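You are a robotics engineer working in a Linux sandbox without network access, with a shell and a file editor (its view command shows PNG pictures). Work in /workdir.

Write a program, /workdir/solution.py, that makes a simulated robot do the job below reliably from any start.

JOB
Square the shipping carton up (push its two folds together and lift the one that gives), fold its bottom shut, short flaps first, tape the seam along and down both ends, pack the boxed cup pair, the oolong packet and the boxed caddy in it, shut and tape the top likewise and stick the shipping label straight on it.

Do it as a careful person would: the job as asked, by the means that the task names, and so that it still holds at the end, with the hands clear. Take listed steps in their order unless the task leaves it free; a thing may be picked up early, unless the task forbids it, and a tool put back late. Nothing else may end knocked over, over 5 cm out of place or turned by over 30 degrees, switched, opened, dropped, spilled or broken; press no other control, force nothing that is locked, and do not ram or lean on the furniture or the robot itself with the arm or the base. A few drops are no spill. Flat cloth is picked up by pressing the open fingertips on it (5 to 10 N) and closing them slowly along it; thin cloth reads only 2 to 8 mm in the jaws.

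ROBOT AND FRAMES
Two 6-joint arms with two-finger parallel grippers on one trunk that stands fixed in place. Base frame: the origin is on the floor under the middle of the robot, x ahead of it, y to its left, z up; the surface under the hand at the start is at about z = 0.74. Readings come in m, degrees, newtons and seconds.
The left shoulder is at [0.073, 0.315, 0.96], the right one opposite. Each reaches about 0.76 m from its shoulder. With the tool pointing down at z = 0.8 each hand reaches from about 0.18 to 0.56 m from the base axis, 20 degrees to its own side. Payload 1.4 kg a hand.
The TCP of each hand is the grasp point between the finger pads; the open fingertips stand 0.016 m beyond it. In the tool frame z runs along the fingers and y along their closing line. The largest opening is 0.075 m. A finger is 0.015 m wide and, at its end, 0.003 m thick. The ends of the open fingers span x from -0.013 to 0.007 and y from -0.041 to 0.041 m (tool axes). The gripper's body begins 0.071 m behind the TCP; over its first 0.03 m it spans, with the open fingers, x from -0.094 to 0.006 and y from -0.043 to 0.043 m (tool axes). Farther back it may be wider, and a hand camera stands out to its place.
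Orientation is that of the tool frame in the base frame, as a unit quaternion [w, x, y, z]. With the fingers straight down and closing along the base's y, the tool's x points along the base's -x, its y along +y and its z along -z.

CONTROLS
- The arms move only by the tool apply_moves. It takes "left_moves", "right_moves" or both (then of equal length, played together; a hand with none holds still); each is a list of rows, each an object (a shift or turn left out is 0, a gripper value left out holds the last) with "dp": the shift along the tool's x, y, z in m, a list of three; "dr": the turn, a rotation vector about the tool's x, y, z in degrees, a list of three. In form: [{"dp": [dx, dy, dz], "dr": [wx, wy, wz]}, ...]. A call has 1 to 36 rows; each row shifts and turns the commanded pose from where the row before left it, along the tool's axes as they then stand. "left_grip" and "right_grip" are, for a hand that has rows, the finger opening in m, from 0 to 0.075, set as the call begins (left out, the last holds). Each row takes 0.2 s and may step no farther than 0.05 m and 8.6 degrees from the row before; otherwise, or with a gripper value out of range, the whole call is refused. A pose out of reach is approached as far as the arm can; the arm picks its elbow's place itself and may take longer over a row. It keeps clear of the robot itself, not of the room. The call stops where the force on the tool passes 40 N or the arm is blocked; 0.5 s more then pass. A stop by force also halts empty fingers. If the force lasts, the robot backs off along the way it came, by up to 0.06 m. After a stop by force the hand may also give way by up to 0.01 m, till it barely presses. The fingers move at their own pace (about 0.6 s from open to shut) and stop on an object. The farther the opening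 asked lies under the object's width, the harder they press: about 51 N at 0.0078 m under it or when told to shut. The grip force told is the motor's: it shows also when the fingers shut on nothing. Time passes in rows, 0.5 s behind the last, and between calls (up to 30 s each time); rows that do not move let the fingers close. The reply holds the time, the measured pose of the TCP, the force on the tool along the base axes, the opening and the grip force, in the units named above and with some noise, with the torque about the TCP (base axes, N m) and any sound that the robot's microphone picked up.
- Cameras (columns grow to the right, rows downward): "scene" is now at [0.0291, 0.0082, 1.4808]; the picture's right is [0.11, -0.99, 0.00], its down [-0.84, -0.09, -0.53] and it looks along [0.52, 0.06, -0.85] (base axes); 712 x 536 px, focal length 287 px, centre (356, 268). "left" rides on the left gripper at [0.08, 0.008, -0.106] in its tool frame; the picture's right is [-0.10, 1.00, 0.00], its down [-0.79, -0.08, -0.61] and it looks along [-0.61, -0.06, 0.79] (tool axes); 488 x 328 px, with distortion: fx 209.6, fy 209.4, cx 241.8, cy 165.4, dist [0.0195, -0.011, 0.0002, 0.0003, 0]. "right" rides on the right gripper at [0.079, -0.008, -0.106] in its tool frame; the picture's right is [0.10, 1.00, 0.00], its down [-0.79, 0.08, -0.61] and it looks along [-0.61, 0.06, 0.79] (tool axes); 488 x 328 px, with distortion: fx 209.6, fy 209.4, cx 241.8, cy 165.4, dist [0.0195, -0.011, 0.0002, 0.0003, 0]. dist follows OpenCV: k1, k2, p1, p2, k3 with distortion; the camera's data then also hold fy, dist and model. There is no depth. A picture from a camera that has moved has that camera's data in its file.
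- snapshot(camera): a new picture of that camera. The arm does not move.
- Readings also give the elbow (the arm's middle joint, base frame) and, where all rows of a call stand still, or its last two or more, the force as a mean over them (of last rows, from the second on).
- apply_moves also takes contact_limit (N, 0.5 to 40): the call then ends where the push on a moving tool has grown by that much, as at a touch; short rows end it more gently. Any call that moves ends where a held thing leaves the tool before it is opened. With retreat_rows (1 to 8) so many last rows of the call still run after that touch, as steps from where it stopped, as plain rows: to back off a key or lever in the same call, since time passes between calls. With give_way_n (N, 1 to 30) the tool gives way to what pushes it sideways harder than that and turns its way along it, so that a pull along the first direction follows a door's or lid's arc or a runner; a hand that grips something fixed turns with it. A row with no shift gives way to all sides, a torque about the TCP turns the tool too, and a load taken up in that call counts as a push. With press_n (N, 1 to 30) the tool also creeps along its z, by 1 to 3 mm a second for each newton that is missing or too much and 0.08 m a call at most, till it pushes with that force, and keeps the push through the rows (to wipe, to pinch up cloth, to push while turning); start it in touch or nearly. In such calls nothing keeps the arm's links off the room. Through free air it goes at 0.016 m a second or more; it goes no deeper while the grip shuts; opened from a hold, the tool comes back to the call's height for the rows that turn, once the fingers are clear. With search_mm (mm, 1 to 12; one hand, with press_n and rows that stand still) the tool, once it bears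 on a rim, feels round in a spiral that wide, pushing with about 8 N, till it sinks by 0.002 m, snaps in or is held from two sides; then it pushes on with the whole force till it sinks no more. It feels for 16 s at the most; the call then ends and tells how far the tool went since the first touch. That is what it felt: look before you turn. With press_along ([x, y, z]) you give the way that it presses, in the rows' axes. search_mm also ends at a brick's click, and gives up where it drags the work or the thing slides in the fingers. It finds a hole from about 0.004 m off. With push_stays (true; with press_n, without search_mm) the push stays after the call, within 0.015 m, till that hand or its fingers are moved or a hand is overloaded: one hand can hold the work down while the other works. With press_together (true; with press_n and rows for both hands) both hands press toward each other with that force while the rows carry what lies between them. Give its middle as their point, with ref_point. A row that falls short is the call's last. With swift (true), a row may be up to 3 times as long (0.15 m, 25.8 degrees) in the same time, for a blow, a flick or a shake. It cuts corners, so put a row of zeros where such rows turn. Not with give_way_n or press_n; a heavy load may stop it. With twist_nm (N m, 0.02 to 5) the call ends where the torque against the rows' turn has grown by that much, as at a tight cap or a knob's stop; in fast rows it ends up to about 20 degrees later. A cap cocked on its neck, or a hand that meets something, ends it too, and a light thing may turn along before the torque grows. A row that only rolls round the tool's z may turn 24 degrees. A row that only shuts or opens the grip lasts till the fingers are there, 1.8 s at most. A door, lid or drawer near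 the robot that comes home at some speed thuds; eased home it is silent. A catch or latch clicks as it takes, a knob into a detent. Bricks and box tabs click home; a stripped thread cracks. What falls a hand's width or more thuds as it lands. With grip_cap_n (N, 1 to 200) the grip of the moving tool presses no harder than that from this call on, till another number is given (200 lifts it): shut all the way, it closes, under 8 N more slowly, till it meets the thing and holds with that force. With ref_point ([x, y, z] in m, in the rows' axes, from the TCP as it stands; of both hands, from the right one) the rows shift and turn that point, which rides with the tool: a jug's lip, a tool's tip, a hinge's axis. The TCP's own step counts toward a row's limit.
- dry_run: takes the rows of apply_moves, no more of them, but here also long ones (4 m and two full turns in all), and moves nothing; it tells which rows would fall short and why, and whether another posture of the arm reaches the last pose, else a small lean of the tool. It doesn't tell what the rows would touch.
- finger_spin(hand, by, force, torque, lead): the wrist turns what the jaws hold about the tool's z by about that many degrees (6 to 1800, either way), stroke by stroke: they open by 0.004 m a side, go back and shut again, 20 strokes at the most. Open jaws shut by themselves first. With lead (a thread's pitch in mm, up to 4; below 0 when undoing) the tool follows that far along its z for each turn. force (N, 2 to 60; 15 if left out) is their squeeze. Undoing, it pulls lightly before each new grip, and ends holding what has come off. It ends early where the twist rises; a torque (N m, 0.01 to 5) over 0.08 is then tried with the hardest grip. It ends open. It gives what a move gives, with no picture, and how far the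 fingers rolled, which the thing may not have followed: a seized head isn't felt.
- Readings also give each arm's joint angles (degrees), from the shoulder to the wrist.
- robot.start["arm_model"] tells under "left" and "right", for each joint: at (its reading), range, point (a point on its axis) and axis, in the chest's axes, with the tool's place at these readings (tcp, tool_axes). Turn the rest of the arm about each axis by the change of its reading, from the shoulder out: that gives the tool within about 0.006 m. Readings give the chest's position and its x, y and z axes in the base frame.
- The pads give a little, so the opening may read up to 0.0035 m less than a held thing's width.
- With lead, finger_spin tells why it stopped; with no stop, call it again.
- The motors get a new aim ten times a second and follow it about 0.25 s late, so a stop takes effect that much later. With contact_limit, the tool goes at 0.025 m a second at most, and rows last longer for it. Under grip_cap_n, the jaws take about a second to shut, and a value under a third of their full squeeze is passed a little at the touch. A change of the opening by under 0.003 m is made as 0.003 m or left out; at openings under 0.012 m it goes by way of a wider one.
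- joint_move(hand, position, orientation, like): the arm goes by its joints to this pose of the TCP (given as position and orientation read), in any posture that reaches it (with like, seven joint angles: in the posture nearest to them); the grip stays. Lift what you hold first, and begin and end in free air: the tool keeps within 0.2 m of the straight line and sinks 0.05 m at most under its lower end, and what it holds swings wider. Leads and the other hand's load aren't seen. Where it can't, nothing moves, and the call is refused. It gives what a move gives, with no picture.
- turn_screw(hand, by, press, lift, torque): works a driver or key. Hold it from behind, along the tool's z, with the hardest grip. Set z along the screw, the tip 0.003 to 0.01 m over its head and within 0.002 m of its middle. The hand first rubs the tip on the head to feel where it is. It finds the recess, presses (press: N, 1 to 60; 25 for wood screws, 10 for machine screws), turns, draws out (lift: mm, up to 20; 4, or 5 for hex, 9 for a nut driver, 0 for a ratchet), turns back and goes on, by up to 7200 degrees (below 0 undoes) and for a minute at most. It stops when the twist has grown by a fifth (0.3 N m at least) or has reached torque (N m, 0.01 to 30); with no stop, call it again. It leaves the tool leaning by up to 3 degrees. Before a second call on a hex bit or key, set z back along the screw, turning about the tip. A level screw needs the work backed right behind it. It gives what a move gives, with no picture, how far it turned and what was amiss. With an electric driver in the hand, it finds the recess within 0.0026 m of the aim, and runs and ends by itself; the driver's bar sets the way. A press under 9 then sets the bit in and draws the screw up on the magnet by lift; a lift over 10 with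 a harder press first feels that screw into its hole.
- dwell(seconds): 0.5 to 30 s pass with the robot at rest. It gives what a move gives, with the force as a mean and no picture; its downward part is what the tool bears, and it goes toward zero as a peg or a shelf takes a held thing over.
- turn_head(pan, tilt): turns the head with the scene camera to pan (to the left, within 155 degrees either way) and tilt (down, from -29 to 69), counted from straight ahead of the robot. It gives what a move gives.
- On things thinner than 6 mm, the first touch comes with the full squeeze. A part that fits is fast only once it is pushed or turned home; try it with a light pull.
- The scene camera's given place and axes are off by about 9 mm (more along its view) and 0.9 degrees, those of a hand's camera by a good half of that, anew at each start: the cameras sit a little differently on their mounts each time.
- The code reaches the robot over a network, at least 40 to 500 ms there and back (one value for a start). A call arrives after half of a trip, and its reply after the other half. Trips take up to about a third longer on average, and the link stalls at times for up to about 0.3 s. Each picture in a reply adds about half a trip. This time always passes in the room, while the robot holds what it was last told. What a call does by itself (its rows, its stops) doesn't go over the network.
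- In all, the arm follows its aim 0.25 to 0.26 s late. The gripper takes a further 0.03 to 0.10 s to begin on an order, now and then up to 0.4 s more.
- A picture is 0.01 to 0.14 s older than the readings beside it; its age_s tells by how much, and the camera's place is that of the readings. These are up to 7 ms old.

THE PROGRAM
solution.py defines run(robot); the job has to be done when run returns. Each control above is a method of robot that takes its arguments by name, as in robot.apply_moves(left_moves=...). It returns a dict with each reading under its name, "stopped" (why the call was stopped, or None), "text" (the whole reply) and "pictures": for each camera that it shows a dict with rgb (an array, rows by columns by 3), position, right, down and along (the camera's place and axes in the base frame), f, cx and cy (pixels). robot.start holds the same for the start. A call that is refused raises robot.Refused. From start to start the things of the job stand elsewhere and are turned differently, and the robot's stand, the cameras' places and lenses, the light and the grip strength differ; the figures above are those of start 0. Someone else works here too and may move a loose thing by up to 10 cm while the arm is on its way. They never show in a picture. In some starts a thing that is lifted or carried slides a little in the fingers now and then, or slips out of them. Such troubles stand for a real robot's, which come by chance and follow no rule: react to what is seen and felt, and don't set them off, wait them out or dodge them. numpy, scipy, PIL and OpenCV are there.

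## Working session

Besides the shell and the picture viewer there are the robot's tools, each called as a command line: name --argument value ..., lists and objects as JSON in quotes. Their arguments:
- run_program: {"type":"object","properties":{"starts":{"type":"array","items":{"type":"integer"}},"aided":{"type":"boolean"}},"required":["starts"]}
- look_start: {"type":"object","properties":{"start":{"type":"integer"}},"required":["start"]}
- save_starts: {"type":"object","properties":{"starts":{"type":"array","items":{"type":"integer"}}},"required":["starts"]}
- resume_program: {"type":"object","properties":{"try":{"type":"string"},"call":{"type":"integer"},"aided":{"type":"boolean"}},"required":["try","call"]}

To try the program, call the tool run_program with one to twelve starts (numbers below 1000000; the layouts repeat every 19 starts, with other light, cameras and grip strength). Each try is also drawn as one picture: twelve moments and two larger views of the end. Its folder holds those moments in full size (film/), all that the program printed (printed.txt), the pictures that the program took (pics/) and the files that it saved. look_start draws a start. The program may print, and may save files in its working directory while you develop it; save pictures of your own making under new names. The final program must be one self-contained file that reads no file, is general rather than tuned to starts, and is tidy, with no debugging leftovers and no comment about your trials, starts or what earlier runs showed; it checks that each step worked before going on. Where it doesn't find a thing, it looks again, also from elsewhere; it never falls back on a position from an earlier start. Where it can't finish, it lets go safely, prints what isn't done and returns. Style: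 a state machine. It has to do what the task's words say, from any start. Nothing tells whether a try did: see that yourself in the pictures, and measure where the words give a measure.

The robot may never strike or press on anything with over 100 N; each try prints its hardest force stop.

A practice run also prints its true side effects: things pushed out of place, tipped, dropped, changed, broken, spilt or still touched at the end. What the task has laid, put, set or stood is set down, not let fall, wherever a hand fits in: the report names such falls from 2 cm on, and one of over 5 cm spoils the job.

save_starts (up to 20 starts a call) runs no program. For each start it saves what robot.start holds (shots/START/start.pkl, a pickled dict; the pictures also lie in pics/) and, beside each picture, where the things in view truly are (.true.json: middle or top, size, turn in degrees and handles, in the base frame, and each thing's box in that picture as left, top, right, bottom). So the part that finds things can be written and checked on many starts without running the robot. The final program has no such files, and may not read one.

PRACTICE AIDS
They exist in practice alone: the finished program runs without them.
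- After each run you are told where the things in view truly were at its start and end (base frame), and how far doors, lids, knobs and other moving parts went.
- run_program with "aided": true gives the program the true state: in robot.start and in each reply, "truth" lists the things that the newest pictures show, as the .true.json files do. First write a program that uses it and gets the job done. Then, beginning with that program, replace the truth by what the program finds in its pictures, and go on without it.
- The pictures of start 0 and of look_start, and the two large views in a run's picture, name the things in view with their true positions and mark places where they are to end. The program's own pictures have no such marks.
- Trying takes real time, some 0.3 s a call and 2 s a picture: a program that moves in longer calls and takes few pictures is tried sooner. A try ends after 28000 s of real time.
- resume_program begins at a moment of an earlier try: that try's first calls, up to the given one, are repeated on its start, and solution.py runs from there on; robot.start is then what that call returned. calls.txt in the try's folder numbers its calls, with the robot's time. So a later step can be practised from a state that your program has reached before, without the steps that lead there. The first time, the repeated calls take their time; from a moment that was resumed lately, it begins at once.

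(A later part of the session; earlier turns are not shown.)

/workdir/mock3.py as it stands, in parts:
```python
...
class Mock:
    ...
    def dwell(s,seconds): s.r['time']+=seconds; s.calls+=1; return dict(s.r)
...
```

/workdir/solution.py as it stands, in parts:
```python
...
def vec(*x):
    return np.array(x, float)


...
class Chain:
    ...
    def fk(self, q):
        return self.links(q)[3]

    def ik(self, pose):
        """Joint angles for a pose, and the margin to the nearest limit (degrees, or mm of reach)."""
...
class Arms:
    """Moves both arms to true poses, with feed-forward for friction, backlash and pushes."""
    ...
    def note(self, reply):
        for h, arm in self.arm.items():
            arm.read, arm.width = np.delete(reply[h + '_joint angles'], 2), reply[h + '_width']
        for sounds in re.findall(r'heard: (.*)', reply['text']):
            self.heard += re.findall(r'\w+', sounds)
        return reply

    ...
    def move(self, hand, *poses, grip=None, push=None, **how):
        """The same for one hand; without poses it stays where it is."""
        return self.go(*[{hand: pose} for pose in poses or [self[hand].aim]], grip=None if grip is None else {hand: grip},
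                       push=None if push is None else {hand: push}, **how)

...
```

```bash
cd /workdir && head -c 29000 src/p9*
```

```text
# ---------------------------------------------------------------- the job

# The roller's way for taping: place along the seam, height, lean of the gun, push along the seam and downward, step.
TAIL = -.044
TAPE_ON = ((-.1145, TAIL, 0, 0, 0, .006), (-.1145, TAIL, 0, 5, 0, .006), (-.1145, -.018, 0, 4.5, 0, .006),
           (-.1145, .003, 0, 2.5, 0, .005), (-.11, .016, 0, 1, 0, .005), (-.09, .022, 0, 0, 0, .005),
           (-.088, .0175, 0, 0, 7, .006), (-.05, .0175, 2, 0, 8, .008), (-.015, .0175, 5, 0, 8, .008))
TAPE_OFF = ((.02, .0175, 18, 0, 7, .008), (.05, .0175, 30, 0, 7, .008), (.08, .0175, 42, 0, 7, .008),
            (.105, .0175, 48, 0, 3, .005), (.12, .014, 50, 0, 1, .005), (.128, -.002, 52, 0, 0, .005),
            (.1145, -.008, 54, -4, 0, .006), (.1145, -.028, 54, -4.5, 0, .006), (.1145, TAIL, 54, -4.5, 0, .006))


class Job(Worker):
    """The state machine.  Each state is a method that returns the next state, or raises Setback to be tried again."""

    TRIES = 4
    STEPS = {'survey': 'finding the things', 'square': 'squaring the carton', 'fold_bottom': 'folding the bottom',
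             'tape_bottom': 'taping the bottom', 'pack': 'packing', 'fold_top': 'folding the top',
             'tape_top': 'taping the top', 'label': 'labelling', 'tidy': 'putting the tape gun back'}

    def __init__(self, robot):
        super().__init__(robot)
        self.state, self.setbacks = 'survey', collections.Counter()
        self.gun_home = None
        self.packed = {}

    def run(self):
        while self.state != 'done':
            try:
                self.state = getattr(self, self.state)()
            except (Setback, self.arms.robot.Refused) as trouble:
                print(f'{self.STEPS[self.state]}: {trouble}')
                self.setbacks[self.state] += getattr(trouble, 'weight', 1)
                self.back_off()
                if self.setbacks[self.state] >= self.TRIES:
                    print('not done:', ', '.join(list(self.STEPS.values())[list(self.STEPS).index(self.state):]))
                    return
        print('the carton is packed, taped and labelled')

    def back_off(self):
        """Stop pushing, draw the hands back, and set down what they hold."""
        arms = self.arms
        for h in HANDS:
            with contextlib.suppress(Setback):
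                place, R = arms[h].aim
                arms.move(h, push=np.zeros(3), rows=2)
                arms.move(h, (place - .02 * R[:, 2] + .04 * UPWARD, R))
        for h, (thing, _) in list(self.held.items()):
            with contextlib.suppress(Setback):
                self.put(h, thing.pose)
        if self.bench:
            with contextlib.suppress(Setback):
                self.park()

    def survey(self):
        self.bench = Bench(self.eyes, *self.eyes.calibrate())
        self.plan = Planner(self.eyes, self.bench)
        self.gun_home = self.bench.things['tape gun'].pose
        return 'square'

    # ---- squaring

    def lower_wall(self, site):
        return on(site, frame(0, Carton.V * cos(self.carton.shape[0]), 0, TABLE))

    def squaring(self, site):
        wall = self.lower_wall(site)
        yield {'left': stop_pose(wall, .02, .008), 'right': nudging(wall, 2, .012)}
        yield {'left': stop_pose(wall), 'right': fork(wall, 90)}
        yield {'left': stop_pose(wall, .012, .029)}
        yield {'right': fork(wall, 140)}
        yield from (self.spindle(wall, MIDDLE[0] - TABLE, SPIN[0], out) for out in (0, .025))
        yield placed(wall, vec(*itertools.product((-.12, 0, .12), (.1, .2), (.08,), (0,))))

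    def square(self):
        self.look_round()
        if self.carton.shape[0] < 86:
            if self.carton.flat:
                self.prepare(self.squaring, (0, 8, -8, 16))
                self.raise_walls(self.pop_open(), 60)
            else:
                self.raise_walls(self.take_fold(), self.carton.shape[0])
            if not self.see('carton', self.watch(self.carton.pose[0]), 2):
                self.find('carton')
        if not 86 - 2 * self.setbacks['square'] <= self.carton.shape[0] < 102:
            raise Setback('the carton is not square')
        return 'fold_bottom'

    def squeeze(self, wall, angle, right, force, **how):
        """Bring the right hand to a pose, while both hands push the folds toward each other."""
        push = force * wall[1] @ unit((0, Carton.U + Carton.V * cos(angle), -Carton.V * sin(angle)))
        self.arms.go({'left': stop_pose(wall), 'right': right}, rows=3,
                     push={'left': (*-push[:2] * max(0, 1 - 3 / force), -8), 'right': push}, **how)

    def meet_folds(self, higher):
        """Set the left fingertips on the table at the flat carton, and push it against them with the right ones.

        The carton only gives if it is pushed at the height of its creases, and it rocks if the right fold is pushed down.
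        Gives the frame of the lower long wall as each hand has felt it.
        """
        arms = self.arms

        def beside(lift):
            wall = self.lower_wall(self.site)
            return {'left': stop_pose(wall, lift, .004), 'right': nudging(wall, 2, .012, lift + higher)}

        def felt(hand, pose):
            return shifted(wall, arms[hand].pose[0] - pose[0])

        self.approach('carton', lambda: beside(.025), dict.fromkeys(HANDS, 0))
        wall = self.lower_wall(self.site)
        arms.go(beside(0), step=.006)
        arms.move('left', rows=3, push=-7 * UPWARD)
        gap, off = (arms['left'].pose[0] - stop_pose(wall)[0]) @ wall[1][:, 1], np.zeros(3)
        for attempt in range(4):
            if attempt:
                arms.move('right', shifted(nudging(wall, 2, .012, higher), -off))
            arms.move('right', shifted(nudging(wall, 2, .002, higher), -off), step=.0025)
            error = arms['right'].pose[0] - nudging(wall, 2, .002, higher)[0]
            off += error
            if abs(error[2]) < .001:
                break
        pose = shifted(nudging(wall, 2, -gap - .001, higher), -off)
        arms.move('right', pose, step=.002)
        arms.go({'left': arms['left'].aim, 'right': pose}, rows=4, push={'left': wall[1] @ (0, -3, -7), 'right': wall[1] @ (0, 6, .5)})
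        return {'left': felt('left', stop_pose(wall)), 'right': felt('right', nudging(wall, 2))}

    def pop_open(self):
        """Squeeze the flat carton's folds and lift the right one.  Gives the frame of the wall that stays on the table."""
        felt = self.meet_folds((.002, .0005, .0035)[round(self.setbacks['square']) % 3])
        if np.linalg.norm(felt['left'][0] - felt['right'][0]) > .016:
            raise Setback('the fingertips have missed the folds')

        def lift(*stages):
            for angle, force in stages:
                self.squeeze(felt['left'], angle, nudging(felt['right'], angle), force)

        lift((8, 10))
        flat = self.span()
        lift((8, 14), (9, 17), (14, 14), (22, 12), (32, 10))
        if not .006 < flat - self.span() < .026:
            lift((20, 6), (8, 4), (2, 2))
            raise Setback('the carton has not opened')
        lift((45, 6), (60, 4))
        return felt['left']

    def take_fold(self):
        """Take a half open carton by its folds.  Gives the frame of the wall that lies on the table."""
        def beside(back):
            wall, angle = self.lower_wall(self.site), self.carton.shape[0]
            return {'left': stop_pose(wall, back / 2, .004), 'right': fork(wall, angle, back)}

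        self.approach('carton', lambda: beside(.04), {'left': 0, 'right': .035})
        self.arms.go(beside(0), step=.007)
        return self.lower_wall(self.site)

    def raise_walls(self, wall, start):
        """With the upper fold between the right fingers, bend the walls beyond square and ease them back."""
        arms = self.arms
        for angle, force in ((45, 6), (60, 4), (75, 3), (90, 3), (110, 2)):
            if angle > start:
                self.squeeze(wall, angle, fork(wall, angle), force, grip={'right': .035})
        arms.go({'left': stop_pose(wall, .012, .029), 'right': fork(wall, 118)}, push={'left': np.zeros(3), 'right': -5 * UPWARD})
        arms.move('left', on(wall, tips((0, .215, .137), Ry(-18) @ Rx(-25) @ DOWN)), step=.025)
        arms.move('right', *[fork(wall, a) for a in np.linspace(118, 136, 5)], push=-3 * UPWARD)
        arms.wait(1.5 if start < 75 else .5)
        arms.move('right', *[fork(wall, a) for a in np.linspace(130, 88, 6)], push=np.zeros(3))
        arms.move('right', fork(wall, 88, .05))
        self.expect(carton_pose(frame(*wall[0][:2], heading(wall[1][:, 0])), 0), [88] + [0] * 8)

    # ---- folding

    def folding(self, site):
        turns = 3 if self.carton.taped else 1
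        deck, (first, second) = self.deck(site, turns), HANDS if turns == 1 else HANDS[::-1]
        for poses in ({first: blade(first, -.022, .14, .058, 10, .075, 0), second: blade(second, -.018, .14, .058, 15, 0, 0)},
                      {first: blade(first, -.022, .1, 0, 15, .075), second: blade(second, .034, .1, 0)},
                      {first: blade(first, -.022, .1, 0, 66, .024)}, {first: near_flap(first, 5)},
                      {first: near_flap(first, 91), second: far_flap(second, -15, .13)}, {second: far_flap(second, 86)}):
            yield {h: on(deck, pose) for h, pose in poses.items()}
        yield placed(deck, FOOTPRINT + (0, 0, Carton.FLAP, .01))

    def fold_bottom(self):
        if self.turns == 0:
            if self.carton.shape[0] < 78:
                return 'square'
            self.roll(self.folding, (0, 8, -8))
        self.fold_flaps(*HANDS)
        return 'tape_bottom'

    def fold_top(self):
        self.fold_flaps(*HANDS[::-1])
        return 'tape_top'

    def bend_flaps(self, left, right, far, near):
        end = self.turns // 2
        self.bench.things['carton'] = self.carton.folded(end, left, right, *((near, far) if end else (far, near)))

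    def fold_flaps(self, first, second):
        """Fold both short flaps in, then the near long flap, then the far one."""
        arms = self.arms
        self.prepare(self.folding, (0, 8, -8))

        def blades(y, z, roll=10, back=0.):
            return {first: on(self.deck(), blade(first, -.022, y, z, roll, .075, back)),
                    second: on(self.deck(), blade(second, -.018, y, z, 15, 0, back))}

        self.approach('carton', lambda: blades(.135, .058), {first: .075, second: 0})
        deck = self.deck()
        inward = {h: deck[1] @ v for h, v in mirrored(0, -2, -1).items()}
        for way in (((.1, .058), (.08, .055)), ((.07, .051), (.055, .037))):
            arms.go(*[blades(*place) for place in way], step=.01, push=inward)
            if max(np.linalg.norm((arms[h].pose[0] - arms[h].aim[0])[:2]) for h in HANDS) > .022:
                arms.go(blades(.135, .06), push=dict.fromkeys(HANDS, np.zeros(3)))
                raise Setback('the short flaps have jammed')
        arms.go(blades(.052, .012), blades(.1, 0, 15, .04), step=.01, push=dict.fromkeys(HANDS, -8 * UPWARD))

        # The second hand changes to the far side of its flap, to make room for the near long flap.
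        for places, push in ((((-.018, .06, .035, 0), (.008, .075, .055, 0), (.034, .07, .052, 0)), 0),
                             (((.034, .055, .03, 0), (.034, .1, 0, .04)), -8)):
            arms.move(second, *[on(deck, blade(second, x, y, z, back=back)) for x, y, z, back in places], push=push * UPWARD)

        # The first hand rolls, so that its upper finger leans the near long flap over its short flap, and leaves.
        for roll, width in ((30, .067), (45, .05), (58, .034), (66, .024)):
            arms.move(first, on(deck, blade(first, -.022, .1, 0, roll, width)), rows=3, grip=width)
        arms.wait(4)
        arms.go({first: on(deck, blade(first, -.027, .1, .003, 35, .07)), second: arms[second].aim}, rows=3, grip={first: .07},
                push={first: np.zeros(3), second: -12 * UPWARD})
        arms.move(first, *[on(deck, blade(first, -.027, y, z, 30, .07)) for y, z in ((.12, .02), (.165, .045))])
        self.bend_flaps(95, 95, 0, 27)

        arms.travel({first: on(deck, near_flap(first, 0))}, self.bench.room(), {first: 0})
        arms.settle(first)
        self.push_flap(first, -1, lambda bend: on(deck, near_flap(first, bend)), 25, 76)
        away = [shifted(arms[second].aim, deck[1] @ (x, SIDE[second] * y, z)) for x, y, z in ((.005, .01, .03), (.01, .07, .07))]
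        arms.move(second, *away, push=np.zeros(3))
        arms.move(first, on(deck, near_flap(first, 91)), step=.01, push=-12 * UPWARD)
        self.bend_flaps(90, 90, 0, 90)

        self.see('carton', self.views(second))
        deck = self.deck()
        arms.move(second, *[on(deck, far_flap(second, -15, y)) for y in (.13, .06)], step=.02)
        arms.settle(second)
        self.push_flap(second, 1, lambda bend: on(deck, far_flap(second, bend)), 0, 86)
        arms.wait(8)
        arms.go(*[{first: on(deck, near_flap(first, bend)), second: on(deck, far_flap(second, bend))} for bend in (70, 45, 30)],
                push=dict.fromkeys(HANDS, np.zeros(3)))
        arms.go({h: shifted(arms[h].aim, deck[1] @ v) for h, v in mirrored(0, .08, .03).items()}, step=.025)
        self.bend_flaps(88, 88, 52, 52)
        if not self.see('carton', self.watch(deck[0])):
            raise Setback('the flaps are not folded in')

    def push_flap(self, hand, side, pose_at, bend, end):
        """Push the near (-1) or far (1) long flap in, no harder than needed, while the other hand holds the carton."""
        arms, other, axes = self.arms, OTHER[hand], self.deck()[1]
        arms.move(hand, pose_at(bend), step=.008)
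        anchor, force, aim, bends = arms[other].pose[0], 6, bend, np.arange(-10, 100, 2.)
        arc = vec(*[pose_at(b)[0] for b in bends])
        for _ in range(14):
            aim = max(aim, min(bend + 14, end + 6))
            push = force * vec(-side * cos(bend + 8), 0, -sin(bend + 8))
            arms.go({hand: pose_at(aim), other: arms[other].aim}, step=.006, rows=2,
                    push={hand: axes @ push, other: axes @ (-1.1 * push[0], 0, -14)})
            place = arms[hand].pose[0] - (arms[other].pose[0] - anchor) * (.5, .5, 0)
            bend = bends[np.linalg.norm(((place - arc) @ axes)[:, ::2], axis=1).argmin()]
            if bend >= end:
                return
            force = np.clip(force + np.clip((aim - bend - 3) / 4, -1.5, 2), 4, 15)

    # ---- taping

    def taping(self, site):
        deck, gun, arm = self.deck(site), self.bench.things['tape gun'], self.arms['right']

        def with_gun():
            for left, places in ((holding_down(0), ((.1145, TAIL, 54), (.128, -.002, 52), (.105, .0175, 48), (.16, .05, 20))),
                                 (bridging(0), ((-.15, 0, 3), (-.132, TAIL, 0), (-.015, .0175, 5)))):
                for place in places:
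                    F = on(deck, roller(*place))
                    yield from (Gun(F), {'left': on(deck, left), 'right': on(F, TAPING_GRIP)}, placed(F, GUN_DOTS))
            yield {'left': on(deck, bridging(.075))}

        yield with_gun(), self.bench.room('carton', 'tape gun', *GOODS)
        carton = self.carton_room(site)
        for lift in (0, .055):
            yield carton.gap(np.vstack(arm.ball_groups(arm.ik(raised(on(gun.pose, TAPING_GRIP), lift))[0], .05))) / .02

    def tape_bottom(self):
        self.tape_seam()
        return 'pack'

    def tape_top(self):
        self.tape_seam()
        return 'label'

    def tape_seam(self):
        """Tape up the right end, along the seam and down the left end, while the left hand holds the flaps shut."""
        arms, drift = self.arms, np.zeros(3)
        self.gun_rest = None
        self.prepare(self.taping, (55, 60, 50, 65, 45))
        self.take('right', 'tape gun', TAPING_GRIP)

        def gun_at(*place):
            return on(on(self.deck(), shifted(roller(*place), -drift)), self.held['right'][1])

        def run(way):
            """Wherever the roller does not press, its aim is moved against the way that it has drifted."""
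            for y, z, lean, along, down, step in way:
                free = vec(1, not along, not down)
                drift[:] *= free
                if not arms.move('right', gun_at(y, z, lean), step=step, rows=3, push=deck[1] @ (0, along, -down)):
                    raise Setback('the tape gun was stopped')
                off = on(inverse(deck), self.in_hand('right').pose)[0] - (0, y, z)
                drift[:] = np.clip(drift + .6 * free * off, -.012, .012)

        self.travel({'right': gun_at(-.15, 0, 3)})
        self.approach('carton', lambda: {'left': on(self.deck(), bridging(.075))}, {'left': .07})
        for z, width, force in ((.032, .07, 3), (.018, .05, 9), (.006, .035, 15)):
            arms.move('left', on(self.deck(), bridging(z)), step=.007, grip=width, push=-force * UPWARD)
        self.bend_flaps(90, 90, 90, 90)
        self.see('carton', self.views('right'))
        self.check_hold('right', 'left')
        arms['right'].point, deck = inverse(self.held['right'][1])[0], self.deck()
        arms.move('right', gun_at(-.132, TAIL, 0))
        arms.settle('right')
        run(TAPE_ON)
        arms.move('left', shifted(arms['left'].aim, deck[1] @ (0, .02, .025)), push=np.zeros(3))
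        arms.move('left', (arms['left'].aim[0] + deck[1] @ (.05, 0, 0), on(deck, holding_down(0))[1]), on(deck, holding_down(.03)),
                  step=.025, grip=0)
        arms.settle('left')
        arms.move('left', on(deck, holding_down(.006)), step=.008)
        arms.move('left', rows=3, push=-13 * UPWARD)
        run(TAPE_OFF)
        for lean in (45, 37, 30, 24):
            arms.heard.clear()
            arms.move('right', gun_at(*TAPE_OFF[-1][:2], lean), turn=3, push=deck[1] @ (0, -3, 0))
            if 'snap' in arms.heard:
                break
        arms.move('right', gun_at(.15, -.04, lean), gun_at(.16, .05, 20), step=.01, push=np.zeros(3))
        arms.move('left', on(deck, holding_down(.05)), push=np.zeros(3))
        self.park('left')
        self.put('right', self.held['right'][0].pose)
        self.check_tape()

    def check_tape(self):
        """Look for tape along the seam and on both ends, if need be from a second side."""
        views = []
        for elevation, azimuth in ((35, 100), (22, 70)):
            views += self.watch(self.deck()[0], elevation, azimuth)
            if not self.see('carton', views):
                raise Setback('the flaps are not shut')
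            deck = self.deck()
            marks = {'the seam': tape_marks(views, raised(deck, LID), np.arange(-.09, .1, .01))}
            for h, s in SIDE.items():
                marks[f'the {h} end'] = tape_marks(views, on(deck, (vec(0, s * END, 0), Rx(-90 * s))), s * np.arange(.004, .03, .003))
            bare = [name for name, rows in marks.items() if rows.sum() < .8 * len(rows)]
            if not bare and min(map(len, marks.values())) > 3:
                break
        if bare:
            raise Setback('tape is missing on ' + ' and '.join(bare))
        self.carton.taped += 1

    # ---- packing

    def slot(self, name, site):
        """The pose of the hand that sets a good down in the carton."""
        y, z, azimuth, tilt, aside = PACKING[name]
        return on(site, (vec(0, y + aside, TABLE + 2 * Carton.BOARD + z + GOODS[name][1][2] + .005), pointing(azimuth, tilt)))

    def over_slot(self, name, pose):
        """That pose lifted till the good is above the flaps, and tilted if the arm needs it."""
        lifted = raised(pose, 2 * Carton.WALL + Carton.FLAP + .01 - PACKING[name][1])
        return self.arms['left'].nearest(lambda tilt, _: on(lifted, (np.zeros(3), Ry(tilt))), (2, 0), need=4)

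    def packing(self, site):
        carton = self.carton.at(carton_pose(site, 3))
        yield from ({'left': raised(self.slot(name, site), .12)} for name in GOODS)
        for name in GOODS:
            yield carton
            yield {'left': raised(self.slot(name, site), .005)}
        yield from ({'left': self.over_slot(name, self.slot(name, site))} for name in GOODS)
        name = list(GOODS)[len(self.packed)]
        yield max(.3, self.plan.packing_grip(name, self.bench.room('carton', *GOODS) + carton.boxes())[1])

    def pack(self):
        yaws = (-10, 0, -20, -30)
        while self.turns < 3:
            self.roll(*((lambda site: self.gripping(site, 2), (0, 10, -10)) if self.turns == 1 else (self.packing, yaws)))
        for name in list(GOODS)[len(self.packed):]:
            for _ in range(3):
                self.prepare(self.packing, yaws)
                grip, ease = self.plan.packing_grip(name)
                if ease >= .3:
                    break
                self.move_aside(name, self.plan.judge(self.packing(self.site), self.bench.room('carton', *GOODS))[1])
            else:
                raise Setback(f'there is no room to take the {name}')
            self.pack_good(name, grip)
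        return 'fold_top'

    def pack_good(self, name, grip):
        arms = self.arms
        self.take('left', name, grip)

        def place():
            return on(self.slot(name, self.site), inverse(grip))

        def tool(lift):
            return raised(on(place(), self.held['left'][1]), lift)

        top = self.over_slot(name, tool(0))
        self.travel({'left': top})
        self.check_hold('left')
        self.see('carton', self.views('left'))
        arms.move('left', tool(.035))
        arms.settle('left')
        pose = tool(.005)
        arms.move('left', pose, step=.005)
        self.let_go('left', place())
        arms.move('left', grip=min(.075, arms['left'].width + .012), rows=3)
        arms.move('left', raised(pose, .1), top)
        if not self.inside(name, self.eyes.look('left')):
            raise Mishap(f'the {name} is not in the carton')

    def inside(self, name, view):
        """Whether a view shows a good in its place in the carton; it then counts as packed."""
        good = self.bench.things[name]
        coloured, visible = overlap(good, view, [self.carton.near_side(view)])
        if coloured > .45 and visible > .1:
            self.packed[name], self.bench.things[name] = good, None
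        return name in self.packed

    # ---- the label

    def labelling(self, site):
        deck = self.deck(site)
        yield {'right': on(deck, laying(35, z=.03))}
        yield {'right': on(deck, laying(4, -.06, .03)), 'left': on(deck, rubbing(.03, .04))}
        yield {'left': on(deck, rubbing(-.04, 0))}
        yield Room(Gun(self.gun_home).boxes()).gap(placed(site, FOOTPRINT + (0, 0, .78, 0))) / .03

    def label(self):
        self.prepare(self.labelling, (5, -3, 13, 21))
        self.stick_label(self.peel_label())
        label = Thing('label', 'white', on(self.deck(), frame(LABEL_X, 0, 90, LID)), [LABEL])
        views = self.watch(self.deck()[0], 50)
        self.see('carton', views)
        label = fit(label, views, label.on_table(15, 8))
        if label.match < .5 or abs(wrap(label.yaw - self.carton.yaw, 90)) > 5:
            print('not done: the label is not seen to lie straight on the carton')
        return 'tidy'

    def peel_label(self):
        """Pinch the label's free end and draw it off the feeder."""
        arms, label = self.arms, label_on(self.bench.things['label feeder'])

        def pinch(x, z):
            return on(label.pose, tips((x - .052, 0, z), pinching(0, 25)))

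        self.travel({'right': pinch(-.025, .008)}, {'right': .024})
        arms.settle('right')
        arms.move('right', pinch(.014, 0), step=.005)
        arms.settle('right')
        arms.move('right', grip=0, rows=5, grip_cap_n=15)
        for x, z, step in ((.004, .015, .004), (-.02, .04, .006), (-.08, .07, .01)):
            arms.move('right', pinch(x, z), step=step)
        if overlap(label.at(shifted(label.pose, .02 * label.pose[1][:, 0])), self.eyes.look())[0] > .45:
            raise Setback('the label has stayed on the feeder')
        return placed(on(inverse(pinch(.014, 0)), label.pose), label.dots()) + (0, 0, 0, .02)

    def stick_label(self, load):
        """Lay the label down from its free end, hold it with the left hand while the right lets go, and press it on."""
        arms = self.arms
        arms['right'].load = load
        self.travel({'right': on(self.deck(), laying(35, z=.03))})
        self.see('carton', self.views('right'))
        deck, arms['right'].load = self.deck(), None
        arms.move('right', on(deck, laying(35, z=.03)))
        arms.settle('right')
        arms.move('right', *[on(deck, laying(angle)) for angle in (35, 28, 20, 12, 4)], step=.005)
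        self.travel({'left': on(deck, rubbing(.03, .035))}, {'left': .03})
        arms.settle('left')
        arms.move('left', on(deck, rubbing(.03, .002)), step=.008)
        arms.move('left', on(deck, rubbing(.03, 0)), rows=3, push=-6 * UPWARD)
        arms.move('right', on(deck, laying(4, z=.005)), rows=3, grip=.014)
        arms.move('right', on(deck, laying(4, -.02, .004)), step=.004)
        arms.move('right', on(deck, laying(4, -.06, .03)))
        for y in (.01, -.015, -.04):
            arms.move('left', raised(arms['left'].aim, .012), on(deck, rubbing(y, .012)), push=np.zeros(3))
            arms.move('left', on(deck, rubbing(y, 0)), rows=4, hold=2, push=-6 * UPWARD)
        arms.move('left', on(deck, rubbing(0, .06)), push=np.zeros(3))

    def tidy(self):
        self.look_round()
        self.move_gun(self.gun_home)
        self.park()
        return 'done'


def run(robot):
    Job(robot).run()
```

```bash
cd /workdir && cat src/x_dev.py dev.sh lg.sh m.sh build.sh && cat mock3.py && ls runs | tail -30 && ls tmp | head -80
```

```text
# ======== development harness
import pickle, io, base64, zlib, traceback, sys, os, time as _time
np.set_printoptions(precision=3, suppress=True, linewidth=200)
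G_ = globals()
class Pk(pickle.Pickler):
    def persistent_id(s, o):
        if isinstance(o, type) and G_.get(o.__name__) is o and o.__module__ == Job.__module__: return o.__name__
        if isinstance(o, Spy): return 'SPY'
class Up(pickle.Unpickler):
    def persistent_load(s, n): return G_.get(n)
def dumps(o): f = io.BytesIO(); Pk(f, 4).dump(o); return zlib.compress(f.getvalue())
def loads(b): return Up(io.BytesIO(zlib.decompress(b))).load()
def log(*a): print('%d t%.0f' % (SPY.n, SPY.time), *a, file=LOG, flush=True)
def mm(v): return '[' + ' '.join('%.0f' % (x * 1000) for x in v) + ']'
def ii(v): return '[' + ' '.join('%.0f' % x for x in v) + ']'
def where():
    return '/'.join('%s:%d' % (f.name, f.lineno) if k == 0 else f.name for k, f in enumerate([f for f in traceback.extract_stack()[::-1] if f.lineno < DEV_LINE and f.filename == where.__code__.co_filename and f.name not in
        ('go', 'move', 'play', 'stay', 'send', 'run', 'travel', 'park', 'settle', '<module>')][:2]))
DEV_LINE = Pk.persistent_id.__code__.co_firstlineno - 8
class Spy:
    def __init__(s, robot, n):
        s.r, s.n, s.time, s.truth, s.start, s.Refused, s.gauge, s.last = robot, n, robot.start['time'], {}, robot.start, robot.Refused, BASE, robot.start
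    def __getattr__(s, name):
        def call(**k):
            s.n += 1; r = getattr(s.r, name)(**k); s.time = r.get('time', s.time)
            if name != 'snapshot': s.last = r
            for t in r.get('truth') or []: s.truth[t['name']] = t
            for l in r['text'].split('\n'):
                if l.strip() and not l.startswith(('time', 'left_', 'right_', 'chest', 'head pan', 'left joints allow', 'right joints allow', 'pictures', 'taken', 'stops so')): log('  >>', where(), l)
            return r
        return call
def true_point(p): return SPY.gauge[0] + SPY.gauge[1] @ vec(*p)
CN = ['shipping carton' + n for n in (' left wall', ' right wall', ' back wall', '')] + ['shipping carton %s %s flap' % (a, b) for b in ('bottom', 'top') for a in ('left', 'right', 'back', 'front')]
def pairs(t, T):
    """my points and the true ones"""
    if t.name == 'carton': return [(on(t.pose, F)[0], T[n]['centre']) for (F, _), n in zip(t.panels()[:4], CN) if n in T]
    if t.name == 'tape gun':
        g = T.get('red tape gun')
        return [(on(t.pose, (vec(-.1415, .0505, 0), EYE))[0], g['centre']), (on(t.pose, (vec(-.235, .0335, 0), EYE))[0], g['handles'][0])] if g else []
    return [(t.pose[0], T[t.name]['centre'])] if t.name in T else []
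def compare(t):
    T = SPY.truth; P = pairs(t, T); o = '%s at %s %.0f' % (t.name, mm(t.pose[0]), t.yaw); g = heading(SPY.gauge[1][:, 0])
    if t.name == 'carton': o += ' ' + ii(t.shape)
    if not P: return o
    o += ' | err ' + (' '.join(mm(a - true_point(b)) for a, b in P) if t.name == 'tape gun' else mm(np.mean([a - true_point(b) for a, b in P], 0)))
    if t.name == 'carton':
        ax = [T[n]['axis'] for n in CN[6:8] + CN[10:] if n in T]
        if ax: o += ' yaw %.1f' % wrap(t.yaw + 90 - heading(ax[0]) - g, 180)
        th = [T[n]['now'] if k < 2 else 180 - T[n]['now'] for k, n in enumerate(CN[:3]) if n in T]
        o += ' true [%s %s]' % ('%.0f' % th[0] if th else '?', ' '.join('%.0f' % T[n]['now'] if n in T else '?' for n in CN[4:]))
        if CN[3] in T: o += ' tilt %s' % T[CN[3]]['tilt']
    else:
        x = T['red tape gun' if t.name == 'tape gun' else t.name]; o += ' yaw %.0f tilt %s' % (wrap(t.yaw - x['yaw'] - g, 90), x['tilt'])
    return o
_look, _fit, _send = Eyes.look, fit, Arms.send
def look_(s, name='scene'):
    v = _look(s, name); v.call = SPY.n; return v
Eyes.look = look_
def light(v):
    w = copy.copy(v); w.rgb = None; w.tints = {}; w.hidden = np.packbits(v.hidden); return w
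def keep(tag, *o):
    open('fit_%04d_%s.z' % (SPY.n, tag), 'wb').write(dumps((o, dict(SPY.truth), SPY.gauge)))
def fit(thing, views, spread, others=(), reach=.02):
    out = _fit(thing, views, spread, others, reach)
    if sys._getframe(1).f_locals.get('self') is JOB:
        keep(thing.name.split()[-1], thing, [light(v) for v in views], spread, others, reach); SPY.fit = 'm%.2f n%d' % (out.match, out.seen)
        if thing.name == 'label': log('label', SPY.fit, mm(on(inverse(JOB.deck()), out.pose)[0]), '%.1f' % wrap(out.yaw - JOB.carton.yaw, 90), SPY.truth.get('shipping label'))
    return out
def send_(s, rows, options):
    ok = _send(s, rows, options)
    if VERBOSE:
        log('    ', where(), ' '.join('%s%s e%s %s F%s w%.0f' % (h[0], mm(s[h].pose[0]), mm(s[h].pose[0] - s[h].aim[0]), ii(rotvec(s[h].pose[1] @ s[h].aim[1].T)), ii(SPY.last[h + '_ft_force']), s[h].width * 1000)
            for h in rows if len(rows[h]) == 0 or np.abs(rows[h][0][0] - rows[h][-1][0]).max() > 1e-6 or s[h].push.any()))
    w = where()
    if any(x in w for x in PEEK):
        SPY.truth.clear(); SPY.snapshot(camera='scene'); log('      peek', w, compare(JOB.carton), *[compare(JOB.in_hand(h)) for h in JOB.held])
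    return ok
Arms.send = send_
_share, _overlap = tape_marks, overlap
def tape_marks(views, F, rows):
    r = _share(views, F, rows); log('tape', ''.join('.#'[int(x)] for x in r)); open('fit_%04d_tape.z' % SPY.n, 'wb').write(dumps(((JOB.carton, [light(v) for v in views], JOB.deck(), 0, 0), dict(SPY.truth), SPY.gauge))); return r
def overlap(thing, view, others=()):
    r = _overlap(thing, view, others)
    if sys._getframe(1).f_locals.get('self') is JOB: log('overlap', thing.name, '%.2f %.2f' % r)
    return r
class Stop(Exception): pass
class Dev(Job):
    def views(s, *h): SPY.truth.clear(); return super().views(*h)
    def see(s, name, views, *a, **k):
        before = s.bench.things[name].pose[0]; ok = super().see(name, views, *a, **k); t = s.bench.things[name]
        if name == 'carton' or len(views) > 1 or not ok or np.linalg.norm(t.pose[0] - before) > .004: log('see' if ok else 'MISS', where(), SPY.fit, 'moved', mm(t.pose[0] - before), compare(t))
        return ok
    def find(s, name): super().find(name); log('found', compare(s.bench.things[name]))
    def check_hold(s, hand, *c):
        g = s.held[hand][1]; super().check_hold(hand, *c); d = on(inverse(g), s.held[hand][1]); log('hold', where(), SPY.fit, 'w%.0f' % (s.arms[hand].width * 1000), mm(d[0]), ii(rotvec(d[1])), compare(s.in_hand(hand)))
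    def survey(s):
        t0 = _time.time(); n = super().survey(); P = [p for t in s.bench.things.values() if t.name != 'label feeder' for p in pairs(t, SPY.truth)]
        if P:
            a, b = (np.array(x) for x in zip(*P)); u, v = a - a.mean(0), b - b.mean(0); R = Rz(math.degrees(math.atan2((v[:, 0] * u[:, 1] - v[:, 1] * u[:, 0]).sum(), (u[:, :2] * v[:, :2]).sum())))
            SPY.gauge = (a.mean(0) - R @ b.mean(0)) * (1, 1, 0), R
        log('gauge', mm(true_point((.4, 0, 0)) - (.4, 0, 0)), '%.1f' % heading(SPY.gauge[1][:, 0]), 'offsets', *[np.round(s.arms[h].offset, 1) for h in HANDS])
        for t in s.bench.things.values(): log('  ', compare(t), 'm%.2f' % t.match)
        return n
    def look_round(s):
        if not s.held:
            s.park(); open('ck_%04d.z' % SPY.n, 'wb').write(dumps((s.__dict__, SPY.gauge))); log('CHECK', s.state, s.turns, where())
            if STOP and eval(STOP, G_, {'s': s}): raise Stop
        super().look_round()
    def prepare(s, needs, yaws):
        super().prepare(needs, yaws); log('READY', needs.__name__, mm(s.site[0]), round(s.carton.yaw), 'ease %.1f' % s.plan.judge(needs(s.site), s.bench.room('carton', *GOODS))[0])
    def slide(s, site): log('slide to', mm(site[0]), round(heading(site[1][:, 0]))); super().slide(site)
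    def carry(s, hand, name, grip, place): log('carry', name, 'to', mm(place[0]), round(heading(place[1][:, 0]))); super().carry(hand, name, grip, place)
    def back_off(s):
        log('SETBACK', s.state, sys.exc_info()[1])
        if sum(s.setbacks.values()) > MAX_SETBACKS: raise Stop
        super().back_off()
VERBOSE, PEEK, STOP, MAX_SETBACKS, SAVED, FIRST = 1, (), None, 99, None, 0
def run(robot):
    global SPY, LOG, JOB
    SPY, LOG = Spy(robot, FIRST), open('log.txt', 'w')
    if SAVED:
        JOB = Dev.__new__(Dev); JOB.__dict__, SPY.gauge = loads(base64.b64decode(SAVED)); JOB.setbacks.clear(); G_.get('after_load', lambda s: 0)(JOB)
    else: JOB = Dev(SPY)
    try: JOB.run()
    except Stop: pass
    except Exception: log(traceback.format_exc()); print(traceback.format_exc()[-300:])
    log('END')
#!/bin/bash
# dev.sh "settings" [run call]
cd /workdir; ./build.sh src/x_dev.py; echo "$1" >> solution.py
if [ -n "$2" ]; then d=$(ls -d runs/$2* | head -1); f=$(printf "$d/ck_%04d.z" $3); echo "FIRST=$3; SAVED='$(base64 -w0 $f)'" >> solution.py; echo $d $3; fi
python3 -m py_compile solution.py
#!/bin/bash
# lg.sh run [from call] [to call] [v]
for d in $( [ -d runs/$1 ] && echo runs/$1 || ls -d runs/$1*); do echo "== $d"
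awk -v a=${2:-0} -v b=${3:-99999} '($1+0>=a && $1+0<=b) || $1 !~ /^[0-9]+$/' $d/log.txt | if [ -z "$4" ]; then grep -v '^[0-9]* t[0-9]*      [a-z_]*:[0-9]'; else cat; fi | sed 's/  */ /g; s/^\([0-9]*\) t[0-9]*/\1/' | cut -c1-220
done
#!/bin/bash
cd /workdir; echo "$@" | tr ' ' '\n' | xargs -P2 -I{} sh -c 'OMP_NUM_THREADS=1 python3 mock3.py {} > tmp/m{}.txt 2>&1'; for k in "$@"; do cat tmp/m$k.txt | cut -c1-1000; done
#!/bin/bash
# build.sh [extra files]
cd /workdir; cat src/p[0-9]*.py "$@" > solution.py; python3 -m py_compile solution.py
exec(open('/workdir/load.py').read())
__name__='__main__'
import json, traceback, io, zlib, time
G_=globals()
class Up(pickle.Unpickler):
    def persistent_load(s,n): return G_.get(n)
MAPS=dict(l.split() for l in open('/workdir/maps.txt'))
def rundir(r): return sorted(glob.glob('/workdir/runs/'+r))[0]
def load_ck(r):
    r,_,n=MAPS.get(r,r).partition('@'); f=rundir(r)+'/ck_%04d.z'%int(n) if n else sorted(glob.glob(rundir(r)+'/ck_*'))[0]
    return Up(io.BytesIO(zlib.decompress(open(f,'rb').read()))).load()[0]
class Mock:
    class Refused(Exception): pass
    def __init__(s,J):
        s.job=J; s.r={'text':'','stopped':None,'time':0}; s.calls=s.pics=0
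        for h in HANDS: s.r[h+'_joint angles']=list(np.insert(J.arms[h].read,2,0)); s.r[h+'_width']=J.arms[h].width
    def apply_moves(s,**k):
        s.calls+=1; n=set(); J=s.job
        for h in HANDS:
            rows=k.get(h+'_moves')
            if h+'_grip' in k: assert rows and 0<=k[h+'_grip']<=.075; s.r[h+'_width']=k[h+'_grip'] if k[h+'_grip'] or 'grip_cap_n' not in k else .05 if h=='left' else .022
            if not rows: continue
            n.add(len(rows)); assert 0<len(rows)<=36; a=J.arms[h]
            for r in rows: assert np.linalg.norm(r['dp'])<=.05 and np.linalg.norm(r['dr'])<=8.6
            q=a.ik(a.aim)[0]; s.r[h+'_joint angles']=list(np.insert(q-a.error(q),2,0))
        assert len(n)==1; s.r['time']+=.2*n.pop()+.8
        return dict(s.r)
    def dwell(s,seconds): s.r['time']+=seconds; s.calls+=1; return dict(s.r)
V=int(os.environ.get('V',0))
def explain(J,needs,room=None,width=.03):
    room=room or J.bench.room('carton',*GOODS); out=[]; work=None
    for k,nd in enumerate(needs):
        if isinstance(nd,Thing): work=Room(nd.boxes()); continue
        if isinstance(nd,tuple): nn=list(nd[0]); out.append((J.plan.judge(nn,nd[1])[0],'%d(%s)'%(k,explain(J,nn,nd[1])))); continue
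        if isinstance(nd,dict):
            Bs={}
            for h,p in nd.items():
                q,m=J.arms[h].ik(p); B=Bs[h]=np.vstack(J.arms[h].ball_groups(q,width)); G=[room.gap(b[None]) for b in B]; i=np.argmin(G); GB=[BODY.gap(b[None]) for b in B[5:]]
                out+=[(m/6,'%d%s joint%d'%(k,h[0],np.argmin(np.minimum(q-J.arms[h].limits[:,0],J.arms[h].limits[:,1]-q))+1)),(G[i]/.02,'%d%s ball%d@%s'%(k,h[0],i,np.round(B[i,:3]*100).astype(int))),(min(GB)/.012,'%d%s body%d'%(k,h[0],5+np.argmin(GB)))]
                if work: out.append((work.gap(B[:11])/.01,'%d%s work'%(k,h[0])))
            if len(Bs)==2: out.append((min(ball_gap(Bs['left'][:11],Bs['right']),ball_gap(Bs['left'],Bs['right'][:11]))/.015,'%d arms'%k))
            work=None
        elif isinstance(nd,np.ndarray): out+=[(room.gap(nd)/.015,'%d balls'%k),(BODY.gap(nd)/.015,'%d ballsbody'%k)]
        else: out.append((nd,'%d num'%k))
    return ', '.join('%s %.1f'%(b,a) for a,b in sorted(out)[:3])
class MJ(Job):
    def views(s,*h): s.arms.robot.pics+=1+len(h); return []
    def see(s,*a): return True
    def check_hold(s,*a): s.views(*a)
    def back_off(s): s.log.append('FAIL '+str(sys.exc_info()[1])+' '+'/'.join(f.name for f in traceback.extract_tb(sys.exc_info()[2])[1:]))
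    def check_tape(s): s.watch(s.deck()[0],35,100); s.carton.taped+=1
    def inside(s,name,view): s.packed[name],s.bench.things[name]=s.bench.things[name],None; return True
    def prepare(s,needs,*a,**k):
        super().prepare(needs,*a,**k); e=s.plan.judge(needs(s.site),s.bench.room('carton',*GOODS))[0]
        s.log.append('%s(%d,%d,%d)%.1f'%(needs.__name__[:2],*np.round(s.site[0][:2]*100),round(s.carton.yaw),e))
        if e<V/10: s.log.append('{'+explain(s,needs(s.site))+'}')
        if 0: s.frames.append((s.log[-1],copy.copy(s.bench),dict(s.bench.things)))
    def drag(s,name,k): s.log.append('[drag %s]'%name[-3:]); super().drag(name,k)
    def slide(s,site): s.log.append('>'); super().slide(site)
    def carry(s,hand,name,grip,place): s.log.append('[%s%s]'%(name[-3:],'' if name in GOODS else ' %d,%d,%d'%(*np.round(place[0][:2]*100),round(heading(place[1][:,0]))))); super().carry(hand,name,grip,place)
_look=Eyes.look; Eyes.look=lambda s,*a:None
def overlap(*a): return 0,0
def fit(t,*a): t.match=1; return t
_play=Arms.play
def play(s,paths,*a,**k):
    J=s.robot.job
    name=[f.name for f in traceback.extract_stack() if f.name not in('go','move','play','stay','settle','<module>','run','travel','park','<lambda>')][-1]
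    room=J.bench.room('carton'); cr=Room(J.carton.boxes())
    for i in range(0,len(next(iter(paths.values()))),2):
        Q={h:s[h].ik(paths[h][i] if h in paths else s[h].aim) for h in HANDS}; B={h:s[h].balls(Q[h][0]) for h in HANDS}
        for h in paths:
            for what,g in(('room',room.gap(B[h] if name not in('take','put','pack_good','drag') else B[h][:18])),('body',BODY.gap(B[h][5:])),('arm',ball_gap(B[h],B[OTHER[h]])),('joint',Q[h][1]/1000),('carton',1 if name=='roll' else cr.gap(B[h] if name in('take','put') else B[h][:11]))):
                key=(J.state[:6],name[:8],h[0],what)
                if g<-.001: J.hits[key]=min(J.hits.get(key,0),round(g*1000))
    return _play(s,paths,*a,**k)
Arms.play=play
def job(r):
    J=MJ.__new__(MJ); J.__dict__=load_ck(r); J.arms.robot=J.eyes.robot=Mock(J); J.log=[]; J.hits={}; J.frames=[]; J.TRIES=.1; J.setbacks.clear()
    if '@' not in r: fresh(J,r)
    return J
def remap(J,r):
    d=rundir(MAPS.get(r,r)); f=sorted(glob.glob(d+'/pics/*scene.png'))[1]; pic=json.load(open(f[:-3]+'json')); pic['rgb']=cv2.imread(f)[:,:,::-1].copy()
    class R:
        def snapshot(s,camera): return {'pictures':{'scene':pic}}
    old=J.eyes.robot; J.eyes.robot=R(); v=_look(J.eyes); J.eyes.robot=old; J.bench.find_table(v); J.bench.find_clutter(v)
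def fresh(J,r): remap(J,r); J.gun_rest=None
def main():
    import contextlib
    for r in sys.argv[1:]:
        t=time.time(); J=job(r); m=J.arms.robot
        try:
            with contextlib.redirect_stdout(io.StringIO()): J.run()
        except Exception: traceback.print_exc()
        print(r,' '.join(J.log),'| %d calls %ds'%(m.calls,time.time()-t),' '.join('%s:%d'%('/'.join(k),v) for k,v in J.hits.items()))
#MAIN
main()
064_start2
065_start1
065_start17
065_start4
065_start8
066_start1
067_start1
067_start17
067_start4
067_start8
068_start17
069_start17
070_start17
071_start0
071_start12
071_start13
071_start3
071_start5
071_start6
071_start9
072_start6
073_start6
074_start5
075_start9
076_start10
076_start11
076_start14
076_start15
076_start16
076_start18
 pair_l.pkl
 pair_l.png
 pair_m.pkl
 pair_m.png
 pair_n_l.pkl
 pair_n_l.png
 pair_n_s.pkl
 pair_n_s.png
 pair_o_l.pkl
 pair_o_l.png
 pair_o_s.pkl
 pair_o_s.png
 pair_p_l.pkl
 pair_p_l.png
 pair_p_s.pkl
 pair_p_s.png
a.png
a_l.pkl
a_l.png
a_r.pkl
a_r.png
a_s.pkl
a_s.png
aa_l.pkl
aa_l.png
aa_r.pkl
aa_r.png
aa_s.pkl
aa_s.png
acket_l.pkl
acket_l.png
acket_m.pkl
acket_m.png
acket_n_l.pkl
acket_n_l.png
acket_n_s.pkl
acket_n_s.png
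acket_o_l.pkl
acket_o_l.png
acket_o_s.pkl
acket_o_s.png
acket_p_l.pkl
acket_p_l.png
acket_p_s.pkl
acket_p_s.png
all.png
b.png
b_l.pkl
b_l.png
b_r.pkl
b_r.png
b_s.pkl
b_s.png
bridge_s.pkl
bridge_s.png
c.png
c1_s.pkl
c1_s.png
c2_s.pkl
c2_s.png
c_l.pkl
c_l.png
c_r.pkl
c_r.png
c_s.pkl
c_s.png
caddy_l.pkl
caddy_l.png
caddy_m.pkl
caddy_m.png
caddy_o_l.pkl
caddy_o_l.png
caddy_o_s.pkl
caddy_o_s.png
caddy_p_l.pkl
caddy_p_l.png
caddy_p_s.pkl
caddy_p_s.png
cal.pkl
carve.pkl
```

```bash
cd /workdir && ./lg.sh 075_start9 900 1000 v | head -50; ls runs/075_start9/pics | tail; grep -n "" runs/075_start9/calls.txt | tail -12 | cut -c1-200
```

```text
== runs/075_start9
909 prepare:1758/label 
909 CHECK label 3 prepare:1758/label
910 look_round:1617/prepare 
911 see look_round:1620/prepare m0.99 n208 moved [1 -2 0] carton at [391 -127 790] 5 [89 84 85 84 83 85 84 84 86] | err [-0 2 0] yaw -0.2 true [? ? ? ? ? ? 90 90 ?] tilt 90
911 READY labelling [391 -127 0] 5 ease 1.3
912 peel_label:2297/label r[537 -430 838] e[13 -7 8] [-1 -2 -0] F[0 -0 2] w24
912 Q [-28 40 129 -52 66 78] err [ 0. 0.6 -2.8 0.4 0.1 0.4] cmd-read [ 0.3 0.8 3.7 -1.3 -1. 0.5] lead [ 1. 1. 1. -1. -1. 1.] trim [0. 0. 0. 0. 0. 0.]
913 peel_label:2298/label 
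913 Q [-28 39 130 -53 66 78] err [ 0. 0.4 -1.3 -0.3 -0.3 0.2] cmd-read [ 0.3 -2. 3.7 -0.9 -0.6 -1.2] lead [ 1. -1. 1. -1. -1. -1.] trim [ 0. -0.3 1.5 -0.4 0. -0.2]
914 peel_label:2299/label r[557 -427 831] e[-6 -3 10] [1 -1 1] F[-24 -0 12] w24
914 Q [-27 43 123 -48 66 79] err [-1.3 -1.8 0.8 0.9 -2.5 0. ] cmd-read [ 1.6 2.8 -0.3 -0.3 3.3 0.6] lead [ 1. 1. -1. 1. 1. 1.] trim [ 0. -0.3 1.5 -0.4 0. -0.2]
915 peel_label:2300/label 
915 Q [-27 43 123 -49 65 79] err [-1.3 -1.2 0.8 -0.3 -3.1 0.2] cmd-read [ 2.9 3.9 -1.1 -1.4 5.4 0.4] lead [ 1. 1. -1. -1. 1. 1.] trim [ 1.3 1.5 0.7 -0.8 1.5 -0.2]
916 >> peel_label:2301/label stopped in row 1 (right hand): the force on the tool passed its limit at 40 N (the readings are from after the stop); the commanded pose is now the measured one
916 peel_label:2301/label 
916 Q [-28 44 123 -49 64 79] err [ 0. 0. -0. 0. 0. 0.] cmd-read [-0. -0. 0. -0. -0. 0.] lead [ 1. 1. -1. -1. 1. 1.] trim [ 1.3 1.5 0.7 -0.8 1.5 -0.2]
917 peel_label:2303/label r[553 -410 819] e[-0 13 -18] [-1 2 -0] F[2 -0 -2] w20
917 Q [-24 42 126 -48 71 78] err [ 2.2 1.8 0.8 -1.1 3. -0. ] cmd-read [-0.6 -1.6 0.8 1.2 -0.7 -1. ] lead [ 1. -1. 1. 1. 1. -1.] trim [ 1.3 1.5 0.7 -0.8 1.5 -0.2]
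918 peel_label:2303/label r[529 -410 842] e[-0 13 -20] [-1 2 -0] F[2 0 -1] w20
918 Q [-25 35 132 -46 70 78] err [ 2.4 2. 0.9 -1.1 3.3 -0. ] cmd-read [-1.5 -1.9 0.7 1.2 -2.6 -1. ] lead [-1. -1. 1. 1. -1. -1.] trim [ 1.3 1.5 0.7 -0.8 1.5 -0.2]
919 peel_label:2303/label r[470 -410 876] e[1 12 -16] [-1 2 -0] F[2 -0 -2] w20
919 Q [-30 20 144 -43 66 75] err [ 2.6 1.5 1.2 -1.2 3.4 0. ] cmd-read [-1.7 -1.3 0.5 1.3 -2.7 -1.1] lead [-1. -1. 1. 1. -1. -1.] trim [ 1.3 1.5 0.7 -0.8 1.5 -0.2]
920 overlap label 0.81 1.00
920 SETBACK label the label has stayed on the feeder
920 END
975_scene.json
975_scene.png
984_scene.json
984_scene.png
909:909 1610.5 s apply_moves
910:910 1611.6 s apply_moves
911:911 1611.7 s snapshot
912:912 1616.9 s apply_moves
913:913 1617.9 s apply_moves
914:914 1620.3 s apply_moves
915:915 1621.3 s apply_moves
916:916 1622.3 s apply_moves
917:917 1623.5 s apply_moves
918:918 1625.5 s apply_moves
919:919 1627.8 s apply_moves
920:920 1627.8 s snapshot
```

```bash
cd /workdir && grep -c joint_move src/p*; grep -n ">>" runs/071_start9/log.txt | grep -v "heard" | cut -c1-230 | head -20; echo; grep -E "approach:[0-9]+/[a-z_]+ " runs/071_start9/log.txt | grep -v see | grep ' r\[' | sed 's/  */ /g' | awk 'NR%3==1' | cut -c1-170
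```

```text
src/p1_geometry.py:0
src/p2_arms.py:0
src/p3_calib.py:0
src/p4_things.py:0
src/p5_bench.py:0
src/p6_poses.py:0
src/p7_plan.py:0
src/p8_worker.py:0
src/p9_job.py:0
301:341 t640   >> put:1670/tape_seam the right forearm leant on something, up to 5 N
304:344 t642   >> put:1673/tape_seam the right forearm leant on something, up to 9 N
306:345 t642   >> put:1674/tape_seam the right forearm leant on something, up to 14 N
308:346 t644   >> put:1675/tape_seam the right forearm leant on something, up to 19 N
486:518 t929   >> put:1670/carry stopped in row 1 (left hand): the held thing left the tool; the commanded pose is now the measured one
659:707 t1264   >> fold_flaps:2058/fold_top stopped in row 4 (right hand): the held thing left the tool; the commanded pose is now the measured one
706:758 t1361   >> slide:1745/prepare stopped in row 4 (left hand): the arm was blocked (hand on something outside); the commanded pose is now the measured one
724:775 t1396   >> tape_seam:2147/tape_top stopped in row 25 (right hand): the arm was blocked; the commanded pose is now the measured one

57 t160 approach:1619/take r[359 -383 814] e[-3 -0 -4] [0 0 0] F[0 -1 0] w50
191 t358 approach:1619/roll l[327 234 814] e[-2 0 -4] [0 1 0] F[-0 1 2] w0 r[366 -47 814] e[-2 -1 -4] [-1 0 -0] F[-1 0 2] w0
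283 t530 approach:1619/take r[270 -302 814] e[-3 -2 -4] [-0 1 -0] F[-0 -0 1] w51
464 t848 approach:1619/roll l[408 43 862] e[-1 0 -3] [0 0 0] F[0 -1 1] w0 r[457 -235 863] e[-1 -1 -2] [-1 -0 -0] F[-3 0 -0] w0
693 t1243 approach:1619/fold_flaps l[373 203 901] e[2 1 -4] [0 -1 -0] F[-2 -2 1] w0 r[323 -88 907] e[-3 -1 -4] [-0 1 -0] F[-0 -1 1] w75
794 t1424 approach:1619/take r[302 -334 817] e[13 -6 -1] [-1 -1 0] F[0 -1 2] w52
```

```bash
cd /workdir && cat > tmp/jm.py <<'EOF'

np.set_printoptions(precision=2, suppress=True, linewidth=200)
def run(robot):
    arms = Arms(robot); a = arms['right']
    q0 = vec(-20, 20, 110, 20, 80, 20)
    def probe(tag):
        res = []
        for d in (8, 0, -8, 0):
            arms.move('right', a.fk(q0 + d)); res.append(a.nominal.ik(a.command)[0] - a.read)
        print(tag, 'offset', np.mean(res, 0), 'friction', (res[3] - res[1]) / 2, (res[0] - res[2]) / 2)
    arms.move('right', a.fk(q0)); probe('start')
    for d in (6, -6, .5):
        P = a.nominal.fk(q0 + d)
        x, y, z, w = Rotation.from_matrix(P[1]).as_quat()
        t0 = arms.note(robot.dwell(seconds=.5))['time']
        r = arms.note(robot.joint_move(hand='right', position=P[0].tolist(), orientation=[w, x, y, z], like=np.insert(q0 + d, 2, 0).tolist()))
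        print([l for l in r['text'].split('\n') if not l.startswith(('left_', 'right_', 'chest', 'head'))], r['time'] - t0, q0 + d - a.read)
        a.command, a.aim = P, a.pose
        probe('after %s' % d)
EOF
cat src/p1* src/p2* tmp/jm.py > solution.py
```

```text
(no output)
```

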